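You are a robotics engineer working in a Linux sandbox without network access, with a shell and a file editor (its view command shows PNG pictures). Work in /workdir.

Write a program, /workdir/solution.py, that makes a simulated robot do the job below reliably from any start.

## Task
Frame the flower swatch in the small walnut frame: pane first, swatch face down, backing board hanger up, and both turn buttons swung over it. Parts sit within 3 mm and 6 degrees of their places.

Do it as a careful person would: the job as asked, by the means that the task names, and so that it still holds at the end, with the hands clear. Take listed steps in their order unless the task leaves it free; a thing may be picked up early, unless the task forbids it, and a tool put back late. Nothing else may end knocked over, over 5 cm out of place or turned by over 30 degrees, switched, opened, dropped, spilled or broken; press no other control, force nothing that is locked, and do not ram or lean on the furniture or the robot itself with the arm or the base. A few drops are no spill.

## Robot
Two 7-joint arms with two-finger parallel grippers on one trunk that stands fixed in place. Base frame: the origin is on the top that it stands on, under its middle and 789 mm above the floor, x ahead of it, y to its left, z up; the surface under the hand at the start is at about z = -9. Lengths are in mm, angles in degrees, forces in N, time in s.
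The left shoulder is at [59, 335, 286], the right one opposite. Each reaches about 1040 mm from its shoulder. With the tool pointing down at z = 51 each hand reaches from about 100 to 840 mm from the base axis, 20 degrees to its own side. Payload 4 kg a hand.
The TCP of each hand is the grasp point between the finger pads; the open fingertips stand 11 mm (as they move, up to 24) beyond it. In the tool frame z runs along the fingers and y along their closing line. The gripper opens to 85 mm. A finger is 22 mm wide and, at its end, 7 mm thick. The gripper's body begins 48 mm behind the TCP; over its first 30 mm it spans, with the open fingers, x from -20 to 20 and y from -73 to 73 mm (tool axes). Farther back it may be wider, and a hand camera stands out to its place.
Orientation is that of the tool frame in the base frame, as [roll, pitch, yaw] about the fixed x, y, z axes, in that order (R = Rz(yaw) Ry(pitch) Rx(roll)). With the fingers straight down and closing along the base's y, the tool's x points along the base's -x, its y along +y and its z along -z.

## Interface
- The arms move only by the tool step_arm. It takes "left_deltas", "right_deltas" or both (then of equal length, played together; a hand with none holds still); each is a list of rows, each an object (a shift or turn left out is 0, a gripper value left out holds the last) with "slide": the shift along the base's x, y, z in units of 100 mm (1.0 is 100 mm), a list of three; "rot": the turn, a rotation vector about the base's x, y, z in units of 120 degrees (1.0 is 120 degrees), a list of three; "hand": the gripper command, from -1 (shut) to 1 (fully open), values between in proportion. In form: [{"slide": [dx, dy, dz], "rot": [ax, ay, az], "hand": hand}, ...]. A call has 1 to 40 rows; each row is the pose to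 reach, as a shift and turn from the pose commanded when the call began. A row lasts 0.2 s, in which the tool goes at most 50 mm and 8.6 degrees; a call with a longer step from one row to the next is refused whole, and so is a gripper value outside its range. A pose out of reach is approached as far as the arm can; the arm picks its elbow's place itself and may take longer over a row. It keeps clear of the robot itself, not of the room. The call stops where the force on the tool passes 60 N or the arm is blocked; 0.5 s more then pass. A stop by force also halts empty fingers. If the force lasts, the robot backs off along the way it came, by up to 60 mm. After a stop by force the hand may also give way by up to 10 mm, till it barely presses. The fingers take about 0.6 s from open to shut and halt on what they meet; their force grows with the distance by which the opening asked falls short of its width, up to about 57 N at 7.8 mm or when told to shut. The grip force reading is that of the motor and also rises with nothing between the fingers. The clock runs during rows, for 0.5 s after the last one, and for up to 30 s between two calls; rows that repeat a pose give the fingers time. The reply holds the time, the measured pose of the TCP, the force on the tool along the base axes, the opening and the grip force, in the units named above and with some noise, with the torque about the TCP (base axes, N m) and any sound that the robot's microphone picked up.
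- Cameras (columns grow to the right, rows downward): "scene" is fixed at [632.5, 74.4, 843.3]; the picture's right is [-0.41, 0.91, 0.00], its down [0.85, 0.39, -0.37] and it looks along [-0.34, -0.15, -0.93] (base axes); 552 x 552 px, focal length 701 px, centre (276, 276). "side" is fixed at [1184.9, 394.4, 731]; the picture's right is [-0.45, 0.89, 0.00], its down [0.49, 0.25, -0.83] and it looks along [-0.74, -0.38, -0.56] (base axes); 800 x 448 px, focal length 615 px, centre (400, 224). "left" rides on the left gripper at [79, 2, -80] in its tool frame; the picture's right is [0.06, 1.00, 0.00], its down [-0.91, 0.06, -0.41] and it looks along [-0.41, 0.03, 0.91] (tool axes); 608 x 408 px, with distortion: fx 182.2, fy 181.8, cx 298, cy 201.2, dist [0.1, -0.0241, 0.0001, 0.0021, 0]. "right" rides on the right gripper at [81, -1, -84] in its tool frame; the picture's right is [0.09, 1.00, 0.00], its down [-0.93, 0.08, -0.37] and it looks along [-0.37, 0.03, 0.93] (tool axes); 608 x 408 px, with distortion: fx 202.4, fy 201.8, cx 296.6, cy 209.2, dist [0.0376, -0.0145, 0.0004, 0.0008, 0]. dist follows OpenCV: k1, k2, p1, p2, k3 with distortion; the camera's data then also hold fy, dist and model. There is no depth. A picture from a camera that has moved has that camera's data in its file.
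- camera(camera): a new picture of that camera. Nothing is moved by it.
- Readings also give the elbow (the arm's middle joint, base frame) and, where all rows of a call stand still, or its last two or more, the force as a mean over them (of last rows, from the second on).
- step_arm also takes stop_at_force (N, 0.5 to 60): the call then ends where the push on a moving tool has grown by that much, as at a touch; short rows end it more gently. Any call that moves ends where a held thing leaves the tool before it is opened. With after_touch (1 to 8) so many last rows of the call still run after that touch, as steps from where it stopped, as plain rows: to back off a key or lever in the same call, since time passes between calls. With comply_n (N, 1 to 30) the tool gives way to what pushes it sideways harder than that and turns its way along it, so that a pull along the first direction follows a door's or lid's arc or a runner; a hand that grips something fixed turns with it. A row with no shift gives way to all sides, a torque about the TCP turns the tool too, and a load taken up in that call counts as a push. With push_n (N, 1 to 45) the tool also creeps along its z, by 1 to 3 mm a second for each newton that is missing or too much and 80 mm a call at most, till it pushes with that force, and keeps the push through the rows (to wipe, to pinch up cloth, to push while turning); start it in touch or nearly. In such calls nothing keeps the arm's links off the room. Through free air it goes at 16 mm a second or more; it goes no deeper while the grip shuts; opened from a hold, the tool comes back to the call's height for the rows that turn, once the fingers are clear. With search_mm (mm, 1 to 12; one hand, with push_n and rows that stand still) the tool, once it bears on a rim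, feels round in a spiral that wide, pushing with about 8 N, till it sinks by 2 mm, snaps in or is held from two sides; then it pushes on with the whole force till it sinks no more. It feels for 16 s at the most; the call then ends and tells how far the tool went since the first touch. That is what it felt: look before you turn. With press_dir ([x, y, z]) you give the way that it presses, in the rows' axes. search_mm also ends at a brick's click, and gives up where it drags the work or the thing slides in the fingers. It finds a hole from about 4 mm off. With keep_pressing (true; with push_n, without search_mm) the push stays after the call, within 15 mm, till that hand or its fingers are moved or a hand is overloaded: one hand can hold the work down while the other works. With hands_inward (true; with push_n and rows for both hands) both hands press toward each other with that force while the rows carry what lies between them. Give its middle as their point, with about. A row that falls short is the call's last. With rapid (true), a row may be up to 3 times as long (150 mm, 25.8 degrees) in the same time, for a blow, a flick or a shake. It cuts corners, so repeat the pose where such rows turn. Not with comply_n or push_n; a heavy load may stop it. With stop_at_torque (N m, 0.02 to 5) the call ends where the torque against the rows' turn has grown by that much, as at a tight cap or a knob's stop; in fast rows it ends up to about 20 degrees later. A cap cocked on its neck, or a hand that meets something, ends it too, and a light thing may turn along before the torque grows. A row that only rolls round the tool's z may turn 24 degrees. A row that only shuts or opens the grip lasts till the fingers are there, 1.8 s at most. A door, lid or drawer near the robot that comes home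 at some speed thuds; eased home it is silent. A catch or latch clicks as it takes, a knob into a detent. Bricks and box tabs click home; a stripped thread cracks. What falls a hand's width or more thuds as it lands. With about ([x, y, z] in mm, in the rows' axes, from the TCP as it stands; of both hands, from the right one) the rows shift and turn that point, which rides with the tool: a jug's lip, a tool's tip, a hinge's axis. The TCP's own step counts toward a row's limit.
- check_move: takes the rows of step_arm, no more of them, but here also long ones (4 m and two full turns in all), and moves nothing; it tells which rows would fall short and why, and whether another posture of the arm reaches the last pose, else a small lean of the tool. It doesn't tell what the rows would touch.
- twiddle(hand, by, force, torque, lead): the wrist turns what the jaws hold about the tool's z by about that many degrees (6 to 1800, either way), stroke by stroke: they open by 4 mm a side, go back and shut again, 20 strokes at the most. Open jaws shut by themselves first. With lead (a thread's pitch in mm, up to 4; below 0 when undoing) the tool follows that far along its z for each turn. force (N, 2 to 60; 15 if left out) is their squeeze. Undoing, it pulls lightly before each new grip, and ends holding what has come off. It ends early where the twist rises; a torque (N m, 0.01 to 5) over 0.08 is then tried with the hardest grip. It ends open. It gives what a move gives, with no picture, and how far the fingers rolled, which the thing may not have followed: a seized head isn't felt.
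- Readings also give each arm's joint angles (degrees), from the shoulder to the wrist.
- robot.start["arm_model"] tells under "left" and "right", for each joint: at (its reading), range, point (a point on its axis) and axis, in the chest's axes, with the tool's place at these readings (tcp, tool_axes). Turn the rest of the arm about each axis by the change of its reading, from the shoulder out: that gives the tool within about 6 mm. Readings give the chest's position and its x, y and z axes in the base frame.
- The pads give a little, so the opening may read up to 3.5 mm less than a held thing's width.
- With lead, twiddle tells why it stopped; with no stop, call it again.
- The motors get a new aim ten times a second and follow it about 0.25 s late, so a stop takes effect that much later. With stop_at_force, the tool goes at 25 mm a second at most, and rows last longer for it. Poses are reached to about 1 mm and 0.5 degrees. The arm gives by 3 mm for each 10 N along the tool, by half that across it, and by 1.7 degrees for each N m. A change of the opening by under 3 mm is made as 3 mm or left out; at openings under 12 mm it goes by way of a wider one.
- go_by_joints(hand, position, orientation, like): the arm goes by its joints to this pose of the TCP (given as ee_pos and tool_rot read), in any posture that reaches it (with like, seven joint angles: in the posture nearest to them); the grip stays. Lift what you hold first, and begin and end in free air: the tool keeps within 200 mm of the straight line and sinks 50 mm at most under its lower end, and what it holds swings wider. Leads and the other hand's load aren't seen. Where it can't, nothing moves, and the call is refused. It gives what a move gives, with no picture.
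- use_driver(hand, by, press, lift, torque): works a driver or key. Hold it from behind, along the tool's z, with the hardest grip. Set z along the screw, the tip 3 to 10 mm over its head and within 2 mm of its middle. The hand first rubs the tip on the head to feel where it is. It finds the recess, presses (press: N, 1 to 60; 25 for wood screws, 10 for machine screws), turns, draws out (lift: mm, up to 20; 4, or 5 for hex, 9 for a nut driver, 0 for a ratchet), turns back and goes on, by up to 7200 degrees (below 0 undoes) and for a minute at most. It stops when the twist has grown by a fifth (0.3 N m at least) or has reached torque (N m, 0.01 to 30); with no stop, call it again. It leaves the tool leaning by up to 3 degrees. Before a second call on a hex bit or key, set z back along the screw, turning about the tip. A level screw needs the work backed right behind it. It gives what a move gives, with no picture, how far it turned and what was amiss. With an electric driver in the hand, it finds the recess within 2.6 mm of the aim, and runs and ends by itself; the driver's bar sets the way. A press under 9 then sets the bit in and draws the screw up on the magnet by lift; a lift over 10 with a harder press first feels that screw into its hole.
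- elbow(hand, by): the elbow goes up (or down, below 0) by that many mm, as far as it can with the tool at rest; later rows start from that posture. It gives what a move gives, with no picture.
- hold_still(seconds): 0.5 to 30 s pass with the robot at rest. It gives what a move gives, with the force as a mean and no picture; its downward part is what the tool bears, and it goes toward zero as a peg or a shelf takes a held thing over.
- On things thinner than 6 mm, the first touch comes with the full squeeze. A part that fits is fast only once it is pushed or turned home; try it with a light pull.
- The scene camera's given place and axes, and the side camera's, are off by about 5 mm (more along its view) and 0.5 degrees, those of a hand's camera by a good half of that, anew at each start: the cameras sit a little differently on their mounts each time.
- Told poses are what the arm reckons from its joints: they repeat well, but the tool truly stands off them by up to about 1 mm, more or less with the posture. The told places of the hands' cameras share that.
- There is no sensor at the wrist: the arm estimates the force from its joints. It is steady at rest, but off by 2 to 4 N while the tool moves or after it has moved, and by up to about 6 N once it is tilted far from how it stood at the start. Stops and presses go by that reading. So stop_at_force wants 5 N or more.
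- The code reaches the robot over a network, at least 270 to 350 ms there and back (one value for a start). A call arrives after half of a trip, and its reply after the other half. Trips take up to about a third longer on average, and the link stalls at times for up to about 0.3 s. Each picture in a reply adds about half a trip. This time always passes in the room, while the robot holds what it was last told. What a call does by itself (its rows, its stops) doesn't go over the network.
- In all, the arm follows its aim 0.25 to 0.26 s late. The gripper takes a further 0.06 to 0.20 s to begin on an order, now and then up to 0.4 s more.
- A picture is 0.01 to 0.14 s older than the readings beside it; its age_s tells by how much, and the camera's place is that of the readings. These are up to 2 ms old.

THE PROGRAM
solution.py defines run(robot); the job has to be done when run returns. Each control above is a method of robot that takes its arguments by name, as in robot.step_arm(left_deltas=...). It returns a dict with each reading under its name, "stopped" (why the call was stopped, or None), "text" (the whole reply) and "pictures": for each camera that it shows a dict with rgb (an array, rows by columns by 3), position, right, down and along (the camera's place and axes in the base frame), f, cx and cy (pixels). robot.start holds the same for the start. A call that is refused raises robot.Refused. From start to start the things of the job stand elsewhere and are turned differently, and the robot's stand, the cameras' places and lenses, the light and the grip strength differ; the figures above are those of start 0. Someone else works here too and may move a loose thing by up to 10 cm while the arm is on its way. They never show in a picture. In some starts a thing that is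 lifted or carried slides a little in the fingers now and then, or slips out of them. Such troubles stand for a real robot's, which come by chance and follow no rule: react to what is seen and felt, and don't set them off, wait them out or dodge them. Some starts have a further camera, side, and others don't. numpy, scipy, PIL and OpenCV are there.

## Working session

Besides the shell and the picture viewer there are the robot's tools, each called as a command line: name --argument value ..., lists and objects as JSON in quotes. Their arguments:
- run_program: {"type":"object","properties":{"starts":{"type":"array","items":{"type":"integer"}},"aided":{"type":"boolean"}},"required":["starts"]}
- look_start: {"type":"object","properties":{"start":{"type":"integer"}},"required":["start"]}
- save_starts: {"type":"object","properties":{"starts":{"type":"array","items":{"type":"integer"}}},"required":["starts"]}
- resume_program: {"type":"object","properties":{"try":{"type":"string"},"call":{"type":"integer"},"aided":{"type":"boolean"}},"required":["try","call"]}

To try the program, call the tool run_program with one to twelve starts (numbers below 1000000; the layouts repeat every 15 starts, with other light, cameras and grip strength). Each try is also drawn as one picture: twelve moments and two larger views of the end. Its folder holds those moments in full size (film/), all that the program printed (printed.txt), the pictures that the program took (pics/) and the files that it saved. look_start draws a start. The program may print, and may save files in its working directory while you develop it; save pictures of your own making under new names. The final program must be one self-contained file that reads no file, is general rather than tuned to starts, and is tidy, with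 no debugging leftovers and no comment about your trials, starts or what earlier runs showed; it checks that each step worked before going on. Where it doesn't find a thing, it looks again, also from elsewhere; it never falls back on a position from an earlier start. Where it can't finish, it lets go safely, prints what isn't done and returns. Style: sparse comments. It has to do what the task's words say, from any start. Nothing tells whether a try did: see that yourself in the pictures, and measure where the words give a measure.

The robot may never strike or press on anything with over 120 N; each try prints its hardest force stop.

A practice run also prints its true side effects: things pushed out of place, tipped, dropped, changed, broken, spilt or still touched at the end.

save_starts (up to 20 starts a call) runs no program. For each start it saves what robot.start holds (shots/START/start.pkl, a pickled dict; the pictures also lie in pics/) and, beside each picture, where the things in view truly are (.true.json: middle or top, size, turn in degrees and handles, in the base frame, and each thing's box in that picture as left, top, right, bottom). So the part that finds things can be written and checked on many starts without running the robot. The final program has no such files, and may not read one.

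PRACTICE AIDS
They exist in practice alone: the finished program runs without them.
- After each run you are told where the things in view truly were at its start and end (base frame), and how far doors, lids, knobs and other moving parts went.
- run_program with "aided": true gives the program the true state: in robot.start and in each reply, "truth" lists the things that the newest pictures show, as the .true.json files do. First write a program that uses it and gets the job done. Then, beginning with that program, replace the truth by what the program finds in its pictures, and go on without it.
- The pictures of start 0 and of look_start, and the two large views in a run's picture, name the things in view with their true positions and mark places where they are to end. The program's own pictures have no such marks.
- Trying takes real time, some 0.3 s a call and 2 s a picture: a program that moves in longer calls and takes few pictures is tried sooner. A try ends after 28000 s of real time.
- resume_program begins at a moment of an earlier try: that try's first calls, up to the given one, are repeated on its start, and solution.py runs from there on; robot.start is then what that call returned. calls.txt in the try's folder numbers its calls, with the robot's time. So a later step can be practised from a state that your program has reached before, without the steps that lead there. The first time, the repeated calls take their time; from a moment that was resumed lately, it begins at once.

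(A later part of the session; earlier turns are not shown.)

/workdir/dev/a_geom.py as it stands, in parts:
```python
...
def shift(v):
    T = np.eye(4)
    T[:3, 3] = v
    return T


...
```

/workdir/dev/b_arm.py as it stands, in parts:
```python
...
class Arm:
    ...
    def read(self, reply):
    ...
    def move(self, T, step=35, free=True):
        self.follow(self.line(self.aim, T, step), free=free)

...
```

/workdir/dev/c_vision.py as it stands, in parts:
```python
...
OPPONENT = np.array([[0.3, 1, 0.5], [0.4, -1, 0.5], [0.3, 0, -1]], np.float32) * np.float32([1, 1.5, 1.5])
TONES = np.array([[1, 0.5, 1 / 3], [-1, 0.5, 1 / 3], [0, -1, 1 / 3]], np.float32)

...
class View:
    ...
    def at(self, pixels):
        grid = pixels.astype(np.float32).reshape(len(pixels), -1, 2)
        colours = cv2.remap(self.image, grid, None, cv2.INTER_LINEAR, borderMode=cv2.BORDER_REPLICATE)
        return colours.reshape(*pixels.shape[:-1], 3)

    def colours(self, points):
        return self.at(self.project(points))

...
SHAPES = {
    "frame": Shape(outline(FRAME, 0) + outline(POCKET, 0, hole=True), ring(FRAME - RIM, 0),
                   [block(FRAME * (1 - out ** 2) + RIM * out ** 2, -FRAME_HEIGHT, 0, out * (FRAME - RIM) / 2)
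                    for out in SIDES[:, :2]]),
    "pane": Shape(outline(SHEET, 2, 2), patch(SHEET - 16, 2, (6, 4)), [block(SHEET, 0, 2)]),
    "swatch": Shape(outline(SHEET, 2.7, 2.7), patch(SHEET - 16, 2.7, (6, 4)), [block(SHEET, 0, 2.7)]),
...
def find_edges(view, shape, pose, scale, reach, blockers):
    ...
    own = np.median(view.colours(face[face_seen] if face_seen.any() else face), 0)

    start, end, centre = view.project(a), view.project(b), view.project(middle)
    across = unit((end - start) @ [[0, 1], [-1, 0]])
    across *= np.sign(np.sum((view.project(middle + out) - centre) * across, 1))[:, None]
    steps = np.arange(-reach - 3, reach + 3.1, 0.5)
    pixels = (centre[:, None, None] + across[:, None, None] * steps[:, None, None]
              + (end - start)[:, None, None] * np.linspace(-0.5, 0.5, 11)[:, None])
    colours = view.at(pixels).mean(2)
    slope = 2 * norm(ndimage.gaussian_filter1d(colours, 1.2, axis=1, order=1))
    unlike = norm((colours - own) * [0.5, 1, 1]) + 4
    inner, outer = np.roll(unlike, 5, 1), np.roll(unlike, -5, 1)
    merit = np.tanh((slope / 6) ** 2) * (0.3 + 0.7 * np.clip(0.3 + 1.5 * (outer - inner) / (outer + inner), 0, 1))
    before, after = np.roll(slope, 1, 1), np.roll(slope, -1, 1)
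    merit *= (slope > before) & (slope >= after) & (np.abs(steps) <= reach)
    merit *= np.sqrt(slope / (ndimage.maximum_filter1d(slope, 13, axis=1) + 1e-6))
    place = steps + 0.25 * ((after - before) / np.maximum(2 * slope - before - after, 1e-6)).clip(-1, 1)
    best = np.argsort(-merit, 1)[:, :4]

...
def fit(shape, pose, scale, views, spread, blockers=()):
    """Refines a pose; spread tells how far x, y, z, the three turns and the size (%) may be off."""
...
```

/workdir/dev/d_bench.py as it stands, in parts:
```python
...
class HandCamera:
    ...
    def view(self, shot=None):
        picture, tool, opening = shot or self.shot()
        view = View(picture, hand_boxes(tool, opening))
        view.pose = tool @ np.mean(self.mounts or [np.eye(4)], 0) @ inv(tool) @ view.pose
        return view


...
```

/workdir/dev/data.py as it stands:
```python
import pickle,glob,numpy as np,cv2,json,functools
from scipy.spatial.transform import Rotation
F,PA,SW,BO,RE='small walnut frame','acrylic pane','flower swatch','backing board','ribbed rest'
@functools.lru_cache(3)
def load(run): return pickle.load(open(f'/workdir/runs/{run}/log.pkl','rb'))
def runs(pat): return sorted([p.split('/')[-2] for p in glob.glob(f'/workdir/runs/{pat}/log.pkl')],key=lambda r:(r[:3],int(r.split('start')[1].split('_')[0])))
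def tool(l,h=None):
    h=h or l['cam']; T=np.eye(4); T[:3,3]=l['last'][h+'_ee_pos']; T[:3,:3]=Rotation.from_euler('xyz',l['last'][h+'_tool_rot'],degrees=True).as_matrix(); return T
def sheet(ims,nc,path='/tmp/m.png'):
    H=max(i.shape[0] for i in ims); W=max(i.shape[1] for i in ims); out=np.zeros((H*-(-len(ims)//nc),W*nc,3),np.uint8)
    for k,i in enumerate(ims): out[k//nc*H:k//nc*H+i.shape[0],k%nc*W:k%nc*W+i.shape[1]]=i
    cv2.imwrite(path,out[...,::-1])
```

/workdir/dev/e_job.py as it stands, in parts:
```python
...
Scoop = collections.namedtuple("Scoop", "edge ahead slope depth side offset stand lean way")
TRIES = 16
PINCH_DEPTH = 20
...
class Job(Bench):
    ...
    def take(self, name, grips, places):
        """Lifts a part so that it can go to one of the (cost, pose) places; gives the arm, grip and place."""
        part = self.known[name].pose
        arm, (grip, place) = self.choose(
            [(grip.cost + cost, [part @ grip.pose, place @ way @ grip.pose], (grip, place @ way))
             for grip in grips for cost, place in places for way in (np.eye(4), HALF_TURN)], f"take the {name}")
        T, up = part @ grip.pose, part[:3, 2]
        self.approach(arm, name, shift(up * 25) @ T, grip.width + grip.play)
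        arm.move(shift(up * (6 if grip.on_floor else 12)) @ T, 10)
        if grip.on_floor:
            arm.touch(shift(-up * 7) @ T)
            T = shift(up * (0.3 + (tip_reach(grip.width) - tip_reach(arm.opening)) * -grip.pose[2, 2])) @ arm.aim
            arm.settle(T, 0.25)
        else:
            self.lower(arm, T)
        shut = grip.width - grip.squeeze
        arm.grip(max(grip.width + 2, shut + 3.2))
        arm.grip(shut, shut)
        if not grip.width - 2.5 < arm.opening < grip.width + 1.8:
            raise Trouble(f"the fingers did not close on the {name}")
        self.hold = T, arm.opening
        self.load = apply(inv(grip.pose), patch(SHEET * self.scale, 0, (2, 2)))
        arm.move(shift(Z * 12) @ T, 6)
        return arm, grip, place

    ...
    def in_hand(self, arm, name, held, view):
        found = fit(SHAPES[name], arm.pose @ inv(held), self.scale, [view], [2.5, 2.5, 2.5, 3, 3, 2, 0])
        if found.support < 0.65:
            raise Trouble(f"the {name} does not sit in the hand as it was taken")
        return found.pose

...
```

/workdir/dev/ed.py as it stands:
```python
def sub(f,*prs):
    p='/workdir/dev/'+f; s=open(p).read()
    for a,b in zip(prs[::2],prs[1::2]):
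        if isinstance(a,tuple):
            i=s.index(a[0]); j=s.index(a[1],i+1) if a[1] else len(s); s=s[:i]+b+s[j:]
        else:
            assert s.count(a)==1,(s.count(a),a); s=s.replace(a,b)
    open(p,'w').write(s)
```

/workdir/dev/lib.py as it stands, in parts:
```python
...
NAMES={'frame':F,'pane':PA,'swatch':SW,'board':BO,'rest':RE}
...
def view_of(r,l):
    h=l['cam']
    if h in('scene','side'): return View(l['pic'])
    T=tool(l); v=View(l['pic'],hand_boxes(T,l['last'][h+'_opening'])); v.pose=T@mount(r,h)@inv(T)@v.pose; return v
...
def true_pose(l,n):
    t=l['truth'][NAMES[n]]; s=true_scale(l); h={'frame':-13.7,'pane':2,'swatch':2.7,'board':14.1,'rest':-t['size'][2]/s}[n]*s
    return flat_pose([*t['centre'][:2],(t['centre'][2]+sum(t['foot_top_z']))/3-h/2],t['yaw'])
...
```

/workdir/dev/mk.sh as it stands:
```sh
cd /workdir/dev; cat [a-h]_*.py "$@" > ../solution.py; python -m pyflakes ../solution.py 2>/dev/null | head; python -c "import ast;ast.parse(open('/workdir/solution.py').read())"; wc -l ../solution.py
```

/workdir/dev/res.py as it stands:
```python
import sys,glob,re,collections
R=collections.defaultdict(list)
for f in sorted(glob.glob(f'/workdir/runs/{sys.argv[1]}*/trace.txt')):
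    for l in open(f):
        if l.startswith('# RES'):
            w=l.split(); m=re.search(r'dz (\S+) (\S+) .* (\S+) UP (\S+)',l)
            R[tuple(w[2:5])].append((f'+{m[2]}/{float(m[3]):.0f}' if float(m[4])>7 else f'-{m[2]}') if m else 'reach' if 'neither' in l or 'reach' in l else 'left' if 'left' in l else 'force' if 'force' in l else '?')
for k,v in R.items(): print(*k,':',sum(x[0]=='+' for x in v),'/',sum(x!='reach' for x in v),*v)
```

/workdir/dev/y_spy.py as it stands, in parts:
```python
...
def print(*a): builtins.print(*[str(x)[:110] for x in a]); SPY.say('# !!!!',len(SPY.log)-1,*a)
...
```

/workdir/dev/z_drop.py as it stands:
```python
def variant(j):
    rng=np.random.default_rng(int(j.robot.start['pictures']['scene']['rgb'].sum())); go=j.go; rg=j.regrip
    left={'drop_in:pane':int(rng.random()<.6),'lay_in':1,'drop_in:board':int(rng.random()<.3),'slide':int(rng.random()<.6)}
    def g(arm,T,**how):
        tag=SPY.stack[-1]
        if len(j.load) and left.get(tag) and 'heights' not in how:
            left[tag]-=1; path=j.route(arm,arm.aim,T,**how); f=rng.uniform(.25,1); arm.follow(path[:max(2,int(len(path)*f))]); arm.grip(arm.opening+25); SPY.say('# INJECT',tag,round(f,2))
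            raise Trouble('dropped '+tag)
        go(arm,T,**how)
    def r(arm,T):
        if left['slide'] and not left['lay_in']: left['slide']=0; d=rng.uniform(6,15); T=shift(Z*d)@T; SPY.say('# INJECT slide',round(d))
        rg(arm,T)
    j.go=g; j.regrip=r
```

View /tmp/m.png

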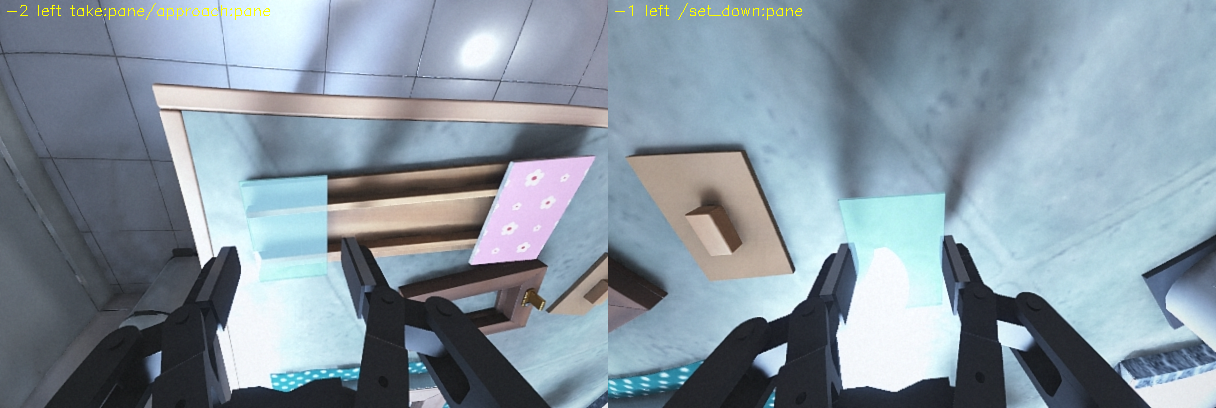

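run_program --starts '[3,7,8,10]' --aided true

```text
start 3: the program ran to its end; ended at 895 s after 478 calls; force stops 0; side effects: none; picture: runs/026_start3/film.png
truly, at the start (base frame, mm): small walnut frame middle [286.0, -50.0, 5.0], turned 63.0 degrees; acrylic pane middle [530.0, -29.0, 14.0], turned 127.0 degrees; flower swatch middle [377.0, -141.0, 15.0], turned 127.0 degrees; backing board middle [492.0, 18.0, 16.0], turned 37.0 degrees; ribbed rest middle [452.0, -84.0, 6.0], turned 37.0 degrees; pen pot middle [230.0, -286.0, 47.0], turned -75.0 degrees; left turn button middle [271.0, -103.0, 17.0], turned to 0.0 degrees (shut 90.0, open 0.0); right turn button middle [301.0, 4.0, 17.0], turned to 0.0 degrees (shut 90.0, open 0.0); small canvas middle [215.0, 177.0, 6.0], turned 46.0 degrees; teal dotted cotton middle [215.0, 178.0, -2.0], its own corners [[218.0, -16.0, -2.0], [406.0, 178.0, -2.0], [212.0, 368.0, -2.0], [24.0, 174.0, -1.0]], 100% lying open
truly, at the end (base frame, mm): small walnut frame middle [286.0, -50.0, 5.0], turned 63.0 degrees; acrylic pane middle [203.0, -173.0, -1.0], turned 169.0 degrees; flower swatch middle [377.0, -141.0, 15.0], turned 127.0 degrees; backing board middle [397.0, 51.0, 5.0], turned 37.0 degrees; left turn button middle [271.0, -103.0, 17.0], turned to 0.0 degrees (shut 90.0, open 0.0); pen pot middle [230.0, -286.0, 47.0], turned -75.0 degrees; right turn button middle [301.0, 4.0, 17.0], turned to 0.0 degrees (shut 90.0, open 0.0); ribbed rest middle [452.0, -84.0, 6.0], turned 37.0 degrees; small canvas middle [215.0, 177.0, 6.0], turned 46.0 degrees; teal dotted cotton middle [215.0, 178.0, -2.0], its own corners [[218.0, -16.0, -2.0], [406.0, 178.0, -2.0], [212.0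, 368.0, -2.0], [24.0, 174.0, -1.0]], 100% lying open
truly, parts that move: left turn button turns from 90 (shut) to 0 (open) degrees: 0 at the start, 0 to 0 on the way, 0 at the end; right turn button turns from 90 (shut) to 0 (open) degrees: 0 at the start, 0 to 0 on the way, 0 at the end

start 7: the program ran to its end; ended at 863 s after 464 calls; force stops 2, the hardest at 60 N; side effects: none; picture: runs/026_start7/film.png
truly, at the start (base frame, mm): small walnut frame middle [424.0, 17.0, 3.0], turned -105.0 degrees; acrylic pane middle [603.0, 111.0, 12.0], turned -28.0 degrees; flower swatch middle [525.0, -36.0, 13.0], turned 153.0 degrees; backing board middle [554.0, 124.0, 18.0], turned 139.0 degrees; right turn button middle [420.0, -36.0, 14.0], turned to 0.0 degrees (shut 90.0, open 0.0); left turn button middle [428.0, 69.0, 14.0], turned to 0.0 degrees (shut 90.0, open 0.0); ribbed rest middle [562.0, 37.0, 4.0], turned 63.0 degrees; small canvas middle [251.0, 196.0, 5.0], turned 61.0 degrees; teal dotted cotton middle [251.0, 197.0, -3.0], its own corners [[304.0, 10.0, -3.0], [436.0, 245.0, -3.0], [201.0, 380.0, -3.0], [68.0, 144.0, -3.0]], 100% lying open
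truly, at the end (base frame, mm): small walnut frame middle [424.0, 17.0, 3.0], turned -105.0 degrees; acrylic pane middle [222.0, -246.0, -3.0], turned -42.0 degrees; flower swatch middle [525.0, -36.0, 13.0], turned 153.0 degrees; backing board middle [356.0, -116.0, 3.0], turned 139.0 degrees; right turn button middle [420.0, -36.0, 14.0], turned to 0.0 degrees (shut 90.0, open 0.0); left turn button middle [428.0, 69.0, 14.0], turned to 0.0 degrees (shut 90.0, open 0.0); staple gun middle [-221.0, -366.0, 68.0], turned 60.0 degrees; large canvas middle [-226.0, -266.0, 5.0], turned 57.0 degrees; black lace paper middle [-227.0, -264.0, 1.0], its own corners [[-172.0, -462.0, 13.0], [-23.0, -216.0, 18.0], [-270.0, -54.0, -3.0], [-428.0, -295.0, 15.0]], 88% lying open
truly, parts that move: right turn button turns from 90 (shut) to 0 (open) degrees: 0 at the start, 0 to 0 on the way, 0 at the end; left turn button turns from 90 (shut) to 0 (open) degrees: 0 at the start, 0 to 0 on the way, 0 at the end

start 8: the program ran to its end; ended at 794 s after 451 calls; force stops 0; side effects: none; picture: runs/026_start8/film.png
truly, at the start (base frame, mm): small walnut frame middle [365.0, 24.0, 6.0], turned 36.0 degrees; acrylic pane middle [561.0, -3.0, 18.0], turned -58.0 degrees; flower swatch middle [416.0, -90.0, 18.0], turned 122.0 degrees; backing board middle [295.0, 14.0, 19.0], turned -92.0 degrees; right turn button middle [402.0, 63.0, 17.0], turned to 0.0 degrees (shut 90.0, open 0.0); pen pot middle [279.0, -212.0, 48.0], turned 171.0 degrees; ribbed rest middle [486.0, -46.0, 8.0], turned 32.0 degrees; left turn button middle [329.0, -15.0, 17.0], turned to 0.0 degrees (shut 90.0, open 0.0); small canvas middle [246.0, 189.0, 8.0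], turned 42.0 degrees; teal dotted cotton middle [246.0, 190.0, 0.0], its own corners [[236.0, -4.0, 0.0], [437.0, 177.0, 0.0], [256.0, 380.0, 0.0], [56.0, 199.0, 0.0]], 100% lying open
truly, at the end (base frame, mm): small walnut frame middle [365.0, 24.0, 6.0], turned 36.0 degrees; acrylic pane middle [114.0, 0.0, 0.0], turned -47.0 degrees; flower swatch middle [416.0, -90.0, 18.0], turned 122.0 degrees; backing board middle [212.0, -66.0, 6.0], turned -92.0 degrees; left turn button middle [329.0, -15.0, 17.0], turned to 0.0 degrees (shut 90.0, open 0.0); small canvas middle [246.0, 189.0, 8.0], turned 42.0 degrees; teal dotted cotton middle [246.0, 190.0, 0.0], its own corners [[236.0, -4.0, 0.0], [437.0, 177.0, 0.0], [256.0, 380.0, 0.0], [56.0, 199.0, 0.0]], 100% lying open; pen pot middle [279.0, -212.0, 48.0], turned 171.0 degrees; right turn button middle [402.0, 63.0, 17.0], turned to 0.0 degrees (shut 90.0, open 0.0); ribbed rest middle [486.0, -46.0, 8.0], turned 32.0 degrees; sponge middle [144.0, 429.0, 15.0]
truly, parts that move: right turn button turns from 90 (shut) to 0 (open) degrees: 0 at the start, 0 to 0 on the way, 0 at the end; left turn button turns from 90 (shut) to 0 (open) degrees: 0 at the start, 0 to 0 on the way, 0 at the end

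start 10: the program ran to its end; ended at 841 s after 477 calls; force stops 0; side effects: none; picture: runs/026_start10/film.png
truly, at the start (base frame, mm): small walnut frame middle [341.0, -26.0, 5.0], turned 33.0 degrees; acrylic pane middle [466.0, -104.0, 15.0], turned 118.0 degrees; flower swatch middle [308.0, -184.0, 15.0], turned 117.0 degrees; backing board middle [431.0, -151.0, 22.0], turned 47.0 degrees; right turn button middle [382.0, 13.0, 17.0], turned to 0.0 degrees (shut 90.0, open 0.0); ribbed rest middle [386.0, -144.0, 6.0], turned 27.0 degrees; left turn button middle [301.0, -65.0, 17.0], turned to 0.0 degrees (shut 90.0, open 0.0)
truly, at the end (base frame, mm): small walnut frame middle [341.0, -26.0, 5.0], turned 33.0 degrees; acrylic pane middle [184.0, -189.0, -1.0], turned 99.0 degrees; flower swatch middle [308.0, -184.0, 15.0], turned 117.0 degrees; backing board middle [210.0, -85.0, 6.0], turned 46.0 degrees; left turn button middle [301.0, -65.0, 17.0], turned to 0.0 degrees (shut 90.0, open 0.0); ribbed rest middle [386.0, -144.0, 6.0], turned 27.0 degrees; right turn button middle [382.0, 13.0, 17.0], turned to 0.0 degrees (shut 90.0, open 0.0); small canvas middle [189.0, 157.0, 6.0], turned 35.0 degrees; teal dotted cotton middle [189.0, 157.0, -1.0], its own corners [[154.0, -34.0, -1.0], [377.0, 120.0, -1.0], [225.0, 344.0, -1.0], [2.0, 191.0, -1.0]], 100% lying open
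truly, parts that move: right turn button turns from 90 (shut) to 0 (open) degrees: 0 at the start, 0 to 0 on the way, 0 at the end; left turn button turns from 90 (shut) to 0 (open) degrees: 0 at the start, 0 to 0 on the way, 0 at the end
```

```bash
cd /workdir/dev && python res.py 026
```

```text
25 -1.8 4 : 11 / 16 left -2.0 +1.8/18 +1.4/18 +1.7/18 +1.3/17 +1.2/18 +1.4/19 +1.1/24 +1.4/25 -1.7 -1.9 +1.4/25 left +1.4/30 +1.4/37
25 -3 4 : 9 / 16 left -1.2 +1.3/19 +1.7/18 +1.0/21 +1.1/20 +1.2/17 +1.2/20 -1.7 -1.9 +1.5/25 +1.3/25 -1.6 +1.4/33 left left
-25 -1.8 4 : 13 / 16 +1.3/20 +0.9/18 +1.4/18 +1.7/19 +1.4/18 +1.6/17 +1.7/17 +1.6/18 +1.6/25 +1.2/25 -1.9 -1.9 +1.6/33 +1.6/38 +1.8/37 left
25 -1.8 2 : 4 / 16 +1.2/17 left +1.5/15 left +1.4/18 -2.2 left left force left left force -1.3 left +1.5/26 -1.6
25 -3 2 : 7 / 17 -1.3 +1.2/16 +1.4/17 +1.1/17 +1.1/17 left +1.5/18 +1.3/17 left -1.2 -0.8 +1.2/21 left left left -0.8 left
```

```bash
cd /workdir/dev && python - <<'E'
from ed import sub
sub('e_job.py',('            T = shift(up * (0.3 +','        else:\n            self.lower'),'''            # The pads only get down beside something as thin as the pane when they are pressed.
            T = shift(-up * (1.8 if name == "pane" else 0)) @ arm.aim
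            arm.move(T, free=False)
''','TRIES = 16','TRIES = 20')
sub('c_vision.py','''    colours = view.at(pixels).mean(2)
''','''    colours = view.at(pixels).mean(2)
    seen &= colours[..., 0].min(1) < GLARE
''','''TONES = np''','''GLARE = 240
TONES = np''')
E
cat > t45.py <<'E'
exec(open('lib.py').read())
r='025_start7'; l=load(r)[-1]; v=view_of(r,l); print(l['pic']['rgb'][330,270])
for GLARE in (999,240):
    f=fit(SHAPES['pane'],true_pose(l,'pane'),l['scale'],[v],[2.5,2.5,2.5,3,3,2,0]); print(f.support,f.shown)
S=collections.defaultdict(list)
for r in runs('01[1-9]_*')+runs('022*'):
    for l in load(r):
        m=re.match(r'/(drop_in|set_down):(\w+)',l['tag'])
        if m and F in l['truth'] and PA in l['truth'] and l['truth'][NAMES[m[2]]]['tilt']<4:
            f=fit(SHAPES[m[2]],true_pose(l,m[2]),l['scale'],[view_of(r,l)],[2.5,2.5,2.5,3,3,2,0]); S[m[2]].append((round(f.support,2),round(f.shown,2),r))
for k,s in S.items(): print(k,len(s),[(float(a),b,c) for a,b,c in sorted(s)[:6]])
E
python t45.py
```

```text
[243 247 251]
0.654275063823264 0.5454545454545454
0.6866340977696193 0.36363636363636365
board 183 [(0.76, 0.55, '018_start117'), (0.77, 0.55, '011_start12'), (0.77, 0.55, '012_start11'), (0.79, 0.59, '013_start14'), (0.8, 0.55, '018_start116'), (0.81, 0.55, '018_start116')]
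pane 118 [(0.81, 0.45, '011_start0'), (0.83, 0.45, '018_start115'), (0.84, 0.68, '018_start125'), (0.88, 0.68, '018_start125'), (0.89, 0.45, '013_start14'), (0.89, 0.82, '011_start9')]
swatch 6 [(0.0, 0, '022_start129'), (0.0, 0, '022_start129'), (0.0, 0, '022_start129'), (0.0, 0, '022_start129'), (0.77, 0.55, '022_start129'), (0.9, 0.55, '012_start11')]
```

```bash
cd /workdir/dev && python - <<'E'
from ed import sub
sub('c_vision.py','''    seen &= colours[..., 0].min(1) < GLARE
''','','GLARE = 240\n','')
sub('e_job.py','found.support < 0.65','found.support < 0.55')
E
sh mk.sh y_spy.py z_drop.py
```

```text
1621 ../solution.py
```

run_program --starts '[122,137,138,139,140,141,142,143,144,145,146,149]' --aided true

```text
start 122: the program ran to its end; ended at 665 s after 365 calls; force stops 0; side effects: none; picture: runs/027_start122/film.png
truly, at the start (base frame, mm): small walnut frame middle [385.0, -15.0, 7.0], turned 39.0 degrees; acrylic pane middle [494.0, -95.0, 18.0], turned -48.0 degrees; flower swatch middle [341.0, -183.0, 19.0], turned 120.0 degrees; backing board middle [358.0, -21.0, 22.0], turned -19.0 degrees; right turn button middle [421.0, 27.0, 19.0], turned to 0.0 degrees (shut 90.0, open 0.0); left turn button middle [350.0, -57.0, 19.0], turned to 0.0 degrees (shut 90.0, open 0.0); ribbed rest middle [419.0, -137.0, 9.0], turned 30.0 degrees; small canvas middle [202.0, 159.0, 8.0], turned 34.0 degrees; teal dotted cotton middle [203.0, 160.0, 0.0], its own corners [[165.0, -31.0, 0.0], [390.0, 120.0, 0.0], [240.0, 346.0, 0.0], [15.0, 195.0, 1.0]], 100% lying open
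truly, at the end (base frame, mm): small walnut frame middle [389.0, -5.0, 7.0], turned 43.0 degrees; acrylic pane middle [389.0, -5.0, 5.0], turned -136.0 degrees; flower swatch middle [389.0, -4.0, 8.0], turned 43.0 degrees; backing board middle [388.0, -5.0, 16.0], turned 43.0 degrees; sponge middle [196.0, 437.0, 16.0]; small canvas middle [202.0, 159.0, 8.0], turned 34.0 degrees; teal dotted cotton middle [203.0, 160.0, 0.0], its own corners [[165.0, -31.0, 0.0], [390.0, 120.0, 0.0], [240.0, 346.0, 0.0], [15.0, 195.0, 1.0]], 100% lying open; right turn button middle [421.0, 24.0, 19.0], turned to 91.2 degrees (shut 90.0, open 0.0); ribbed rest middle [419.0, -137.0, 9.0], turned 31.0 degrees
truly, parts that move: right turn button turns from 90 (shut) to 0 (open) degrees: 0 at the start, 0 to 91.2 on the way, 91.2 at the end; left turn button turns from 90 (shut) to 0 (open) degrees: 0 at the start, 0 to 89.2 on the way, 89.2 at the end
Trying again: dropped drop_in:pane
Trying again: the frame is no longer in sight
Trying again: dropped lay_in
Trying again: dropped drop_in:board
Trying again: the fingers were stopped on the way down
Trying again: the fingers were stopped on the way down
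The swatch is framed.

start 137: the program ran to its end; ended at 470 s after 233 calls; force stops 0; side effects: none; picture: runs/027_start137/film.png
truly, at the start (base frame, mm): small walnut frame middle [385.0, -15.0, 7.0], turned 39.0 degrees; acrylic pane middle [494.0, -95.0, 18.0], turned -48.0 degrees; flower swatch middle [341.0, -183.0, 19.0], turned 120.0 degrees; backing board middle [358.0, -21.0, 22.0], turned -19.0 degrees; right turn button middle [421.0, 27.0, 19.0], turned to 0.0 degrees (shut 90.0, open 0.0); ribbed rest middle [419.0, -137.0, 9.0], turned 30.0 degrees; left turn button middle [350.0, -57.0, 19.0], turned to 0.0 degrees (shut 90.0, open 0.0); small canvas middle [202.0, 159.0, 8.0], turned 34.0 degrees; teal dotted cotton middle [203.0, 160.0, 0.0], its own corners [[165.0, -31.0, 0.0], [390.0, 120.0, 0.0], [240.0, 346.0, 0.0], [15.0, 195.0, 1.0]], 100% lying open
truly, at the end (base frame, mm): small walnut frame middle [384.0, -12.0, 7.0], turned 37.0 degrees; acrylic pane middle [384.0, -13.0, 5.0], turned 37.0 degrees; flower swatch middle [383.0, -13.0, 8.0], turned -143.0 degrees; backing board middle [385.0, -12.0, 16.0], turned 37.0 degrees; sponge middle [196.0, 437.0, 16.0]; small canvas middle [202.0, 159.0, 8.0], turned 34.0 degrees; teal dotted cotton middle [203.0, 160.0, 0.0], its own corners [[165.0, -31.0, 0.0], [390.0, 120.0, 0.0], [240.0, 346.0, 0.0], [15.0, 195.0, 1.0]], 100% lying open; right turn button middle [419.0, 14.0, 19.0], turned to 90.7 degrees (shut 90.0, open 0.0); ribbed rest middle [419.0, -137.0, 9.0], turned 30.0 degrees
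truly, parts that move: right turn button turns from 90 (shut) to 0 (open) degrees: 0 at the start, 0 to 90.7 on the way, 90.7 at the end; left turn button turns from 90 (shut) to 0 (open) degrees: 0 at the start, 0 to 90.9 on the way, 90.9 at the end
Trying again: dropped lay_in
The swatch is framed.

start 138: the program ran to its end; ended at 644 s after 325 calls; force stops 0; side effects: none; picture: runs/027_start138/film.png
truly, at the start (base frame, mm): small walnut frame middle [286.0, -50.0, 5.0], turned 63.0 degrees; acrylic pane middle [534.0, -35.0, 14.0], turned 126.0 degrees; flower swatch middle [377.0, -141.0, 15.0], turned 127.0 degrees; backing board middle [495.0, 14.0, 15.0], turned 36.0 degrees; glue bottle middle [412.0, 175.0, 86.0], turned 167.0 degrees; right turn button middle [301.0, 4.0, 17.0], turned to 0.0 degrees (shut 90.0, open 0.0); ribbed rest middle [452.0, -84.0, 6.0], turned 37.0 degrees; pen pot middle [235.0, -292.0, 47.0], turned -75.0 degrees; left turn button middle [271.0, -103.0, 17.0], turned to 0.0 degrees (shut 90.0, open 0.0); small canvas middle [215.0, 177.0, 6.0], turned 46.0 degrees; teal dotted cotton middle [215.0, 178.0, -2.0], its own corners [[218.0, -16.0, -2.0], [406.0, 178.0, -2.0], [212.0, 368.0, -2.0], [24.0, 174.0, -1.0]], 100% lying open
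truly, at the end (base frame, mm): small walnut frame middle [284.0, -47.0, 5.0], turned 63.0 degrees; acrylic pane middle [285.0, -47.0, 3.0], turned -117.0 degrees; flower swatch middle [283.0, -47.0, 6.0], turned 63.0 degrees; backing board middle [284.0, -48.0, 14.0], turned 63.0 degrees; glue bottle middle [412.0, 175.0, 86.0], turned 167.0 degrees; pen pot middle [235.0, -292.0, 47.0], turned -75.0 degrees; small canvas middle [215.0, 177.0, 6.0], turned 46.0 degrees; teal dotted cotton middle [215.0, 178.0, -2.0], its own corners [[218.0, -16.0, -2.0], [406.0, 178.0, -2.0], [212.0, 368.0, -2.0], [24.0, 174.0, -1.0]], 100% lying open; sponge middle [125.0, 438.0, 14.0]
truly, parts that move: right turn button turns from 90 (shut) to 0 (open) degrees: 0 at the start, 0 to 90.2 on the way, 90.2 at the end; left turn button turns from 90 (shut) to 0 (open) degrees: 0 at the start, 0 to 89.7 on the way, 89.7 at the end
Trying again: dropped drop_in:pane
Trying again: dropped lay_in
The swatch is framed.

start 139: the program ran to its end; ended at 940 s after 497 calls; force stops 0; side effects: none; picture: runs/027_start139/film.png
truly, at the start (base frame, mm): small walnut frame middle [357.0, -182.0, 3.0], turned 18.0 degrees; acrylic pane middle [378.0, -309.0, 15.0], turned 103.0 degrees; flower swatch middle [213.0, -302.0, 15.0], turned 88.0 degrees; backing board middle [378.0, -226.0, 18.0], turned 85.0 degrees; right turn button middle [401.0, -157.0, 14.0], turned to 0.0 degrees (shut 90.0, open 0.0); left turn button middle [312.0, -206.0, 14.0], turned to 0.0 degrees (shut 90.0, open 0.0); small canvas middle [262.0, 22.0, 5.0], turned 14.0 degrees; teal dotted cotton middle [263.0, 23.0, -3.0], its own corners [[162.0, -143.0, -3.0],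 [425.0, -80.0, -3.0], [363.0, 185.0, -3.0], [100.0, 121.0, -3.0]], 100% lying open; ribbed rest middle [297.0, -305.0, 5.0], turned -2.0 degrees
truly, at the end (base frame, mm): small walnut frame middle [361.0, -182.0, 3.0], turned 13.0 degrees; acrylic pane middle [361.0, -182.0, 1.0], turned -167.0 degrees; flower swatch middle [360.0, -183.0, 4.0], turned -167.0 degrees; backing board middle [360.0, -183.0, 12.0], turned -167.0 degrees; sponge middle [342.0, 243.0, 13.0]; ribbed rest middle [301.0, -306.0, 5.0], turned -2.0 degrees
truly, parts that move: right turn button turns from 90 (shut) to 0 (open) degrees: 0 at the start, 0 to 90.1 on the way, 90.1 at the end; left turn button turns from 90 (shut) to 0 (open) degrees: 0 at the start, 0 to 89 on the way, 89 at the end
Trying again: stopped in row 14 (left hand): the held thing left the tool; the commanded pose is now the measu
Trying again: dropped drop_in:pane
Trying again: the fingers were stopped on the way down
Trying again: the fingers were stopped on the way down
Trying again: the fingers were stopped on the way down
Trying again: the fingers were stopped on the way down
Trying again: the fingers were stopped on the way down
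Trying again: the fingers did not close on the button
Trying again: the fingers were stopped on the way down
Trying again: the fingers were stopped on the way down
Trying again: dropped lay_in
The swatch is framed.

start 140: the program ran to its end; ended at 586 s after 302 calls; force stops 0; side effects: none; picture: runs/027_start140/film.png
truly, at the start (base frame, mm): small walnut frame middle [359.0, -95.0, 6.0], turned 39.0 degrees; acrylic pane middle [496.0, -143.0, 15.0], turned 132.0 degrees; flower swatch middle [346.0, -237.0, 15.0], turned 122.0 degrees; backing board middle [420.0, -222.0, 22.0], turned -150.0 degrees; right turn button middle [394.0, -52.0, 18.0], turned to 0.0 degrees (shut 90.0, open 0.0); left turn button middle [323.0, -137.0, 18.0], turned to 0.0 degrees (shut 90.0, open 0.0); small canvas middle [255.0, 106.0, 8.0], turned 37.0 degrees; ribbed rest middle [424.0, -189.0, 6.0], turned 32.0 degrees; teal dotted cotton middle [255.0, 107.0, -1.0], its own corners [[228.0, -85.0, -1.0], [444.0, 77.0, -1.0], [282.0, 295.0, -1.0], [66.0, 133.0, 0.0]], 100% lying open; pen pot middle [248.0, -332.0, 48.0], turned 59.0 degrees
truly, at the end (base frame, mm): small walnut frame middle [359.0, -94.0, 6.0], turned 40.0 degrees; acrylic pane middle [359.0, -93.0, 4.0], turned -139.0 degrees; flower swatch middle [359.0, -94.0, 7.0], turned 40.0 degrees; backing board middle [359.0, -94.0, 15.0], turned -140.0 degrees; pen pot middle [248.0, -332.0, 48.0], turned 59.0 degrees; sponge middle [179.0, 376.0, 15.0]; ribbed rest middle [419.0, -193.0, 6.0], turned 32.0 degrees; small canvas middle [255.0, 106.0, 8.0], turned 37.0 degrees; teal dotted cotton middle [255.0, 107.0, -1.0], its own corners [[228.0, -85.0, -1.0], [444.0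, 77.0, -1.0], [282.0, 295.0, -1.0], [66.0, 133.0, 0.0]], 100% lying open; left turn button middle [325.0, -122.0, 18.0], turned to 90.0 degrees (shut 90.0, open 0.0)
truly, parts that move: right turn button turns from 90 (shut) to 0 (open) degrees: 0 at the start, 0 to 90.3 on the way, 90 at the end; left turn button turns from 90 (shut) to 0 (open) degrees: 0 at the start, 0 to 90 on the way, 90 at the end
Trying again: dropped drop_in:pane
Trying again: dropped lay_in
Trying again: the swatch is not between the fingers
Trying again: the swatch is not between the fingers
The swatch is framed.

start 141: the program ran to its end; ended at 607 s after 312 calls; force stops 0; side effects: none; picture: runs/027_start141/film.png
truly, at the start (base frame, mm): small walnut frame middle [373.0, -105.0, 5.0], turned 29.0 degrees; acrylic pane middle [457.0, -243.0, 17.0], turned 102.0 degrees; flower swatch middle [272.0, -273.0, 17.0], turned 100.0 degrees; backing board middle [200.0, -326.0, 6.0], turned 106.0 degrees; right turn button middle [416.0, -67.0, 18.0], turned to 0.0 degrees (shut 90.0, open 0.0); left turn button middle [329.0, -142.0, 18.0], turned to 0.0 degrees (shut 90.0, open 0.0); small canvas middle [245.0, 78.0, 7.0], turned 19.0 degrees; teal dotted cotton middle [246.0, 79.0, -1.0], its own corners [[159.0, -95.0, -1.0], [415.0, -10.0, -1.0], [331.0, 248.0, -1.0], [75.0, 163.0, -1.0]], 100% lying open; ribbed rest middle [362.0, -257.0, 7.0], turned 10.0 degrees
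truly, at the end (base frame, mm): small walnut frame middle [366.0, -107.0, 5.0], turned 28.0 degrees; acrylic pane middle [366.0, -107.0, 4.0], turned -151.0 degrees; flower swatch middle [365.0, -106.0, 6.0], turned 29.0 degrees; backing board middle [366.0, -107.0, 15.0], turned 29.0 degrees; sponge middle [278.0, 386.0, 15.0]; small canvas middle [245.0, 78.0, 7.0], turned 19.0 degrees; ribbed rest middle [362.0, -257.0, 7.0], turned 10.0 degrees; teal dotted cotton middle [246.0, 79.0, -1.0], its own corners [[159.0, -95.0, -1.0], [415.0, -10.0, -1.0], [331.0, 248.0, -1.0], [75.0, 163.0, -1.0]], 100% lying open
truly, parts that move: right turn button turns from 90 (shut) to 0 (open) degrees: 0 at the start, 0 to 90.4 on the way, 90.4 at the end; left turn button turns from 90 (shut) to 0 (open) degrees: 0 at the start, 0 to 89.6 on the way, 89.6 at the end
Trying again: dropped lay_in
Trying again: the fingers did not close on the button
Trying again: the fingers did not close on the button
Trying again: the swatch is not between the fingers
Trying again: the swatch does not sit in the hand as it was taken
The swatch is framed.

start 142: the program ran to its end; ended at 596 s after 315 calls; force stops 0; side effects: none; picture: runs/027_start142/film.png
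truly, at the start (base frame, mm): small walnut frame middle [424.0, 17.0, 3.0], turned -105.0 degrees; acrylic pane middle [602.0, 111.0, 12.0], turned -28.0 degrees; flower swatch middle [525.0, -36.0, 13.0], turned 153.0 degrees; backing board middle [554.0, 125.0, 18.0], turned 139.0 degrees; right turn button middle [420.0, -36.0, 14.0], turned to 0.0 degrees (shut 90.0, open 0.0); left turn button middle [428.0, 70.0, 14.0], turned to 0.0 degrees (shut 90.0, open 0.0); small canvas middle [251.0, 196.0, 5.0], turned 61.0 degrees; teal dotted cotton middle [251.0, 197.0, -3.0], its own corners [[304.0, 10.0, -3.0], [436.0, 245.0, -3.0], [201.0, 380.0, -3.0], [68.0, 144.0, -3.0]], 100% lying open; ribbed rest middle [562.0, 37.0, 4.0], turned 63.0 degrees
truly, at the end (base frame, mm): small walnut frame middle [428.0, 13.0, 3.0], turned -104.0 degrees; acrylic pane middle [429.0, 12.0, 1.0], turned -105.0 degrees; flower swatch middle [428.0, 13.0, 4.0], turned -104.0 degrees; backing board middle [428.0, 12.0, 12.0], turned 76.0 degrees; small canvas middle [251.0, 196.0, 5.0], turned 61.0 degrees; teal dotted cotton middle [251.0, 197.0, -3.0], its own corners [[304.0, 10.0, -3.0], [436.0, 245.0, -3.0], [201.0, 380.0, -3.0], [68.0, 144.0, -3.0]], 100% lying open; left turn button middle [438.0, 53.0, 14.0], turned to 89.2 degrees (shut 90.0, open 0.0); sponge middle [116.0, 447.0, 13.0]; ribbed rest middle [563.0, 39.0, 4.0], turned 63.0 degrees
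truly, parts that move: right turn button turns from 90 (shut) to 0 (open) degrees: 0 at the start, 0 to 89 on the way, 89 at the end; left turn button turns from 90 (shut) to 0 (open) degrees: 0 at the start, 0 to 89.2 on the way, 89.2 at the end
Trying again: dropped drop_in:pane
Trying again: dropped lay_in
Trying again: the swatch is not between the fingers
Trying again: the swatch is not between the fingers
The swatch is framed.

start 143: the program ran to its end; ended at 585 s after 299 calls; force stops 0; side effects: dot cotton is still touched; picture: runs/027_start143/film.png
truly, at the start (base frame, mm): small walnut frame middle [365.0, 25.0, 6.0], turned 36.0 degrees; acrylic pane middle [561.0, -2.0, 18.0], turned -58.0 degrees; flower swatch middle [416.0, -90.0, 18.0], turned 122.0 degrees; backing board middle [295.0, 14.0, 19.0], turned -92.0 degrees; right turn button middle [402.0, 64.0, 17.0], turned to 0.0 degrees (shut 90.0, open 0.0); left turn button middle [329.0, -14.0, 17.0], turned to 0.0 degrees (shut 90.0, open 0.0); pen pot middle [280.0, -212.0, 48.0], turned 171.0 degrees; small canvas middle [246.0, 189.0, 8.0], turned 42.0 degrees; teal dotted cotton middle [246.0, 190.0, 0.0], its own corners [[236.0, -4.0, 0.0], [437.0, 178.0, 0.0], [256.0, 380.0, 0.0], [56.0, 199.0, 0.0]], 100% lying open; ribbed rest middle [486.0, -46.0, 8.0], turned 32.0 degrees
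truly, at the end (base frame, mm): small walnut frame middle [224.0, 54.0, 6.0], turned 28.0 degrees; acrylic pane middle [224.0, 53.0, 4.0], turned -152.0 degrees; flower swatch middle [223.0, 54.0, 7.0], turned 28.0 degrees; backing board middle [245.0, -90.0, 6.0], turned -92.0 degrees; pen pot middle [280.0, -212.0, 48.0], turned 171.0 degrees; small canvas middle [217.0, 215.0, 8.0], turned 29.0 degrees; teal dotted cotton middle [216.0, 217.0, 1.0], its own corners [[144.0, 64.0, 0.0], [390.0, 159.0, 25.0], [271.0, 398.0, 0.0], [38.0, 262.0, 0.0]], 93% lying open; right turn button middle [266.0, 88.0, 17.0], turned to 0.0 degrees (shut 90.0, open 0.0); sponge middle [144.0, 429.0, 15.0]; ribbed rest middle [487.0, -46.0, 8.0], turned 32.0 degrees
truly, parts that move: right turn button turns from 90 (shut) to 0 (open) degrees: 0 at the start, 0 to 0 on the way, 0 at the end; left turn button turns from 90 (shut) to 0 (open) degrees: 0 at the start, 0 to 0 on the way, 0 at the end
Trying again: dropped lay_in
Trying again: the swatch lies face up in the frame
Trying again: the swatch lies face up in the frame
Trying again: the swatch lies face up in the frame
Trying again: the swatch lies face up in the frame
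Trying again: the swatch lies face up in the frame
Trying again: the swatch lies face up in the frame
Trying again: the swatch lies face up in the frame
Trying again: the swatch lies face up in the frame
Trying again: the swatch lies face up in the frame
Trying again: the swatch lies face up in the frame
Trying again: the swatch lies face up in the frame
Trying again: the swatch lies face up in the frame
Trying again: the swatch lies face up in the frame
Trying again: the swatch lies face up in the frame
Trying again: the swatch lies face up in the frame
Trying again: the swatch lies face up in the frame
Not done: seating the swatch, seating the board, swinging both buttons over the board

start 144: the program ran to its end; ended at 1151 s after 761 calls; force stops 0; side effects: glue tipped; glue was pushed out of place; picture: runs/027_start144/film.png
truly, at the start (base frame, mm): small walnut frame middle [250.0, -216.0, 1.0], turned 10.0 degrees; acrylic pane middle [459.0, -295.0, 12.0], turned -67.0 degrees; flower swatch middle [284.0, -325.0, 12.0], turned 100.0 degrees; backing board middle [199.0, -377.0, 1.0], turned -96.0 degrees; glue bottle middle [439.0, -120.0, 82.0], turned 114.0 degrees; small canvas middle [277.0, 17.0, 3.0], turned 14.0 degrees; teal dotted cotton middle [277.0, 17.0, -6.0], its own corners [[177.0, -149.0, -6.0], [440.0, -84.0, -6.0], [376.0, 180.0, -6.0], [114.0, 114.0, -5.0]], 100% lying open; right turn button middle [302.0, -196.0, 13.0], turned to 0.0 degrees (shut 90.0, open 0.0); left turn button middle [198.0, -235.0, 13.0], turned to 0.0 degrees (shut 90.0, open 0.0); sponge middle [305.0, 234.0, 10.0]; ribbed rest middle [373.0, -309.0, 2.0], turned 10.0 degrees
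truly, at the end (base frame, mm): small walnut frame middle [249.0, -220.0, 1.0], turned 9.0 degrees; acrylic pane middle [248.0, -220.0, -1.0], turned -170.0 degrees; flower swatch middle [249.0, -219.0, 2.0], turned 9.0 degrees; backing board middle [149.0, -349.0, 1.0], turned -96.0 degrees; sponge middle [305.0, 234.0, 10.0]
truly, parts that move: right turn button turns from 90 (shut) to 0 (open) degrees: 0 at the start, 0 to 0 on the way, 0 at the end; left turn button turns from 90 (shut) to 0 (open) degrees: 0 at the start, 0 to 0 on the way, 0 at the end
Trying again: dropped drop_in:pane
Trying again: dropped lay_in
Trying again: the board is no longer where it was
Trying again: neither hand can take the board
Trying again: neither hand can take the board
Trying again: neither hand can take the board
Trying again: neither hand can take the board
Trying again: neither hand can take the board
Trying again: neither hand can take the board
Trying again: neither hand can take the board
Trying again: neither hand can take the board
Trying again: neither hand can take the board
Trying again: neither hand can take the board
Trying again: neither hand can take the board
Trying again: neither hand can take the board
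Trying again: neither hand can take the board
Trying again: neither hand can take the board
Trying again: neither hand can take the board
Trying again: neither hand can take the board
Trying again: neither hand can take the board
Trying again: neither hand can take the board
Trying again: neither hand can take the board
Not done: seating the board, swinging both buttons over the board

start 145: the program ran to its end; ended at 502 s after 277 calls; force stops 0; side effects: none; picture: runs/027_start145/film.png
truly, at the start (base frame, mm): small walnut frame middle [341.0, -26.0, 5.0], turned 33.0 degrees; acrylic pane middle [466.0, -104.0, 15.0], turned 118.0 degrees; flower swatch middle [308.0, -184.0, 15.0], turned 117.0 degrees; backing board middle [431.0, -151.0, 22.0], turned 47.0 degrees; right turn button middle [382.0, 13.0, 17.0], turned to 0.0 degrees (shut 90.0, open 0.0); left turn button middle [301.0, -65.0, 17.0], turned to 0.0 degrees (shut 90.0, open 0.0); ribbed rest middle [386.0, -144.0, 6.0], turned 27.0 degrees; small canvas middle [189.0, 157.0, 6.0], turned 35.0 degrees; teal dotted cotton middle [189.0, 157.0, -1.0], its own corners [[154.0, -34.0, -1.0], [377.0, 120.0, -1.0], [225.0, 344.0, -1.0], [2.0, 191.0, -1.0]], 100% lying open
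truly, at the end (base frame, mm): small walnut frame middle [343.0, -30.0, 5.0], turned 39.0 degrees; acrylic pane middle [343.0, -31.0, 4.0], turned 39.0 degrees; flower swatch middle [343.0, -30.0, 6.0], turned -140.0 degrees; backing board middle [343.0, -31.0, 15.0], turned 39.0 degrees; small canvas middle [189.0, 157.0, 6.0], turned 35.0 degrees; teal dotted cotton middle [189.0, 157.0, -1.0], its own corners [[154.0, -34.0, -1.0], [377.0, 120.0, -1.0], [225.0, 344.0, -1.0], [2.0, 191.0, -1.0]], 100% lying open; sponge middle [127.0, 440.0, 15.0]; right turn button middle [377.0, -2.0, 17.0], turned to 89.2 degrees (shut 90.0, open 0.0)
truly, parts that move: right turn button turns from 90 (shut) to 0 (open) degrees: 0 at the start, 0 to 89.2 on the way, 89.2 at the end; left turn button turns from 90 (shut) to 0 (open) degrees: 0 at the start, 0 to 87.6 on the way, 87.6 at the end
Trying again: dropped lay_in
Trying again: dropped drop_in:board
The swatch is framed.

start 146: the program ran to its end; ended at 764 s after 397 calls; force stops 0; side effects: none; picture: runs/027_start146/film.png
truly, at the start (base frame, mm): small walnut frame middle [389.0, 51.0, 5.0], turned 53.0 degrees; acrylic pane middle [503.0, -55.0, 17.0], turned -57.0 degrees; flower swatch middle [361.0, -154.0, 17.0], turned 126.0 degrees; backing board middle [407.0, 19.0, 18.0], turned -104.0 degrees; right turn button middle [411.0, 97.0, 16.0], turned to 0.0 degrees (shut 90.0, open 0.0); ribbed rest middle [430.0, -103.0, 7.0], turned 36.0 degrees; left turn button middle [367.0, 5.0, 16.0], turned to 0.0 degrees (shut 90.0, open 0.0); pen pot middle [229.0, -254.0, 48.0], turned -73.0 degrees; small canvas middle [229.0, 187.0, 8.0], turned 40.0 degrees; teal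 dotted cotton middle [229.0, 187.0, -1.0], its own corners [[211.0, -6.0, -1.0], [420.0, 166.0, -1.0], [249.0, 377.0, -1.0], [40.0, 205.0, 0.0]], 100% lying open
truly, at the end (base frame, mm): small walnut frame middle [382.0, 108.0, 6.0], turned 54.0 degrees; acrylic pane middle [382.0, 109.0, 4.0], turned 55.0 degrees; flower swatch middle [382.0, 109.0, 6.0], turned -126.0 degrees; backing board middle [382.0, 109.0, 14.0], turned -126.0 degrees; sponge middle [171.0, 467.0, 15.0]; pen pot middle [229.0, -254.0, 48.0], turned -73.0 degrees; right turn button middle [405.0, 141.0, 17.0], turned to 88.8 degrees (shut 90.0, open 0.0); small canvas middle [224.0, 192.0, 8.0], turned 40.0 degrees; teal dotted cotton middle [229.0, 188.0, -1.0], its own corners [[210.0, -5.0, -1.0], [419.0, 166.0, -1.0], [248.0, 377.0, -1.0], [39.0, 205.0, 0.0]], 100% lying open; ribbed rest middle [433.0, -114.0, 7.0], turned 34.0 degrees
truly, parts that move: right turn button turns from 90 (shut) to 0 (open) degrees: 0 at the start, 0 to 88.8 on the way, 88.8 at the end; left turn button turns from 90 (shut) to 0 (open) degrees: 0 at the start, 0 to 88.7 on the way, 88.7 at the end
Trying again: dropped drop_in:pane
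Trying again: dropped lay_in
Trying again: the swatch is not between the fingers
Trying again: dropped drop_in:board
The swatch is framed.

start 149: the program ran to its end; ended at 743 s after 355 calls; force stops 0; side effects: glue was pushed out of place; picture: runs/027_start149/film.png
truly, at the start (base frame, mm): small walnut frame middle [204.0, -288.0, 0.0], turned -18.0 degrees; acrylic pane middle [362.0, -455.0, 9.0], turned 104.0 degrees; flower swatch middle [172.0, -457.0, 10.0], turned 92.0 degrees; backing board middle [234.0, -207.0, 14.0], turned 27.0 degrees; pen pot middle [431.0, -66.0, 42.0], turned 136.0 degrees; sponge middle [404.0, 142.0, 9.0]; small canvas middle [250.0, -67.0, 1.0], turned -1.0 degrees; teal dotted cotton middle [294.0, -104.0, -7.0], its own corners [[155.0, -241.0, -7.0], [426.0, -242.0, -7.0], [429.0, 29.0, -7.0], [159.0, 31.0, -7.0]], 100% lying open; ribbed rest middle [266.0, -453.0, 1.0], turned 2.0 degrees; glue bottle middle [406.0, -299.0, 80.0], turned 126.0 degrees; right turn button middle [255.0, -294.0, 10.0], turned to 0.0 degrees (shut 90.0, open 0.0); left turn button middle [154.0, -282.0, 10.0], turned to 0.0 degrees (shut 90.0, open 0.0)
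truly, at the end (base frame, mm): small walnut frame middle [232.0, -282.0, 0.0], turned -15.0 degrees; acrylic pane middle [232.0, -282.0, -2.0], turned 166.0 degrees; flower swatch middle [232.0, -282.0, 0.0], turned 166.0 degrees; backing board middle [232.0, -282.0, 8.0], turned -15.0 degrees; sponge middle [404.0, 142.0, 9.0]; ribbed rest middle [266.0, -456.0, 1.0], turned 2.0 degrees
truly, parts that move: right turn button turns from 90 (shut) to 0 (open) degrees: 0 at the start, 0 to 89.2 on the way, 89.2 at the end; left turn button turns from 90 (shut) to 0 (open) degrees: 0 at the start, 0 to 90.1 on the way, 90.1 at the end
Trying again: stopped in row 20 (left hand): the held thing left the tool; the commanded pose is now the measu
Trying again: dropped lay_in
Trying again: the swatch is not between the fingers
The swatch is framed.
```

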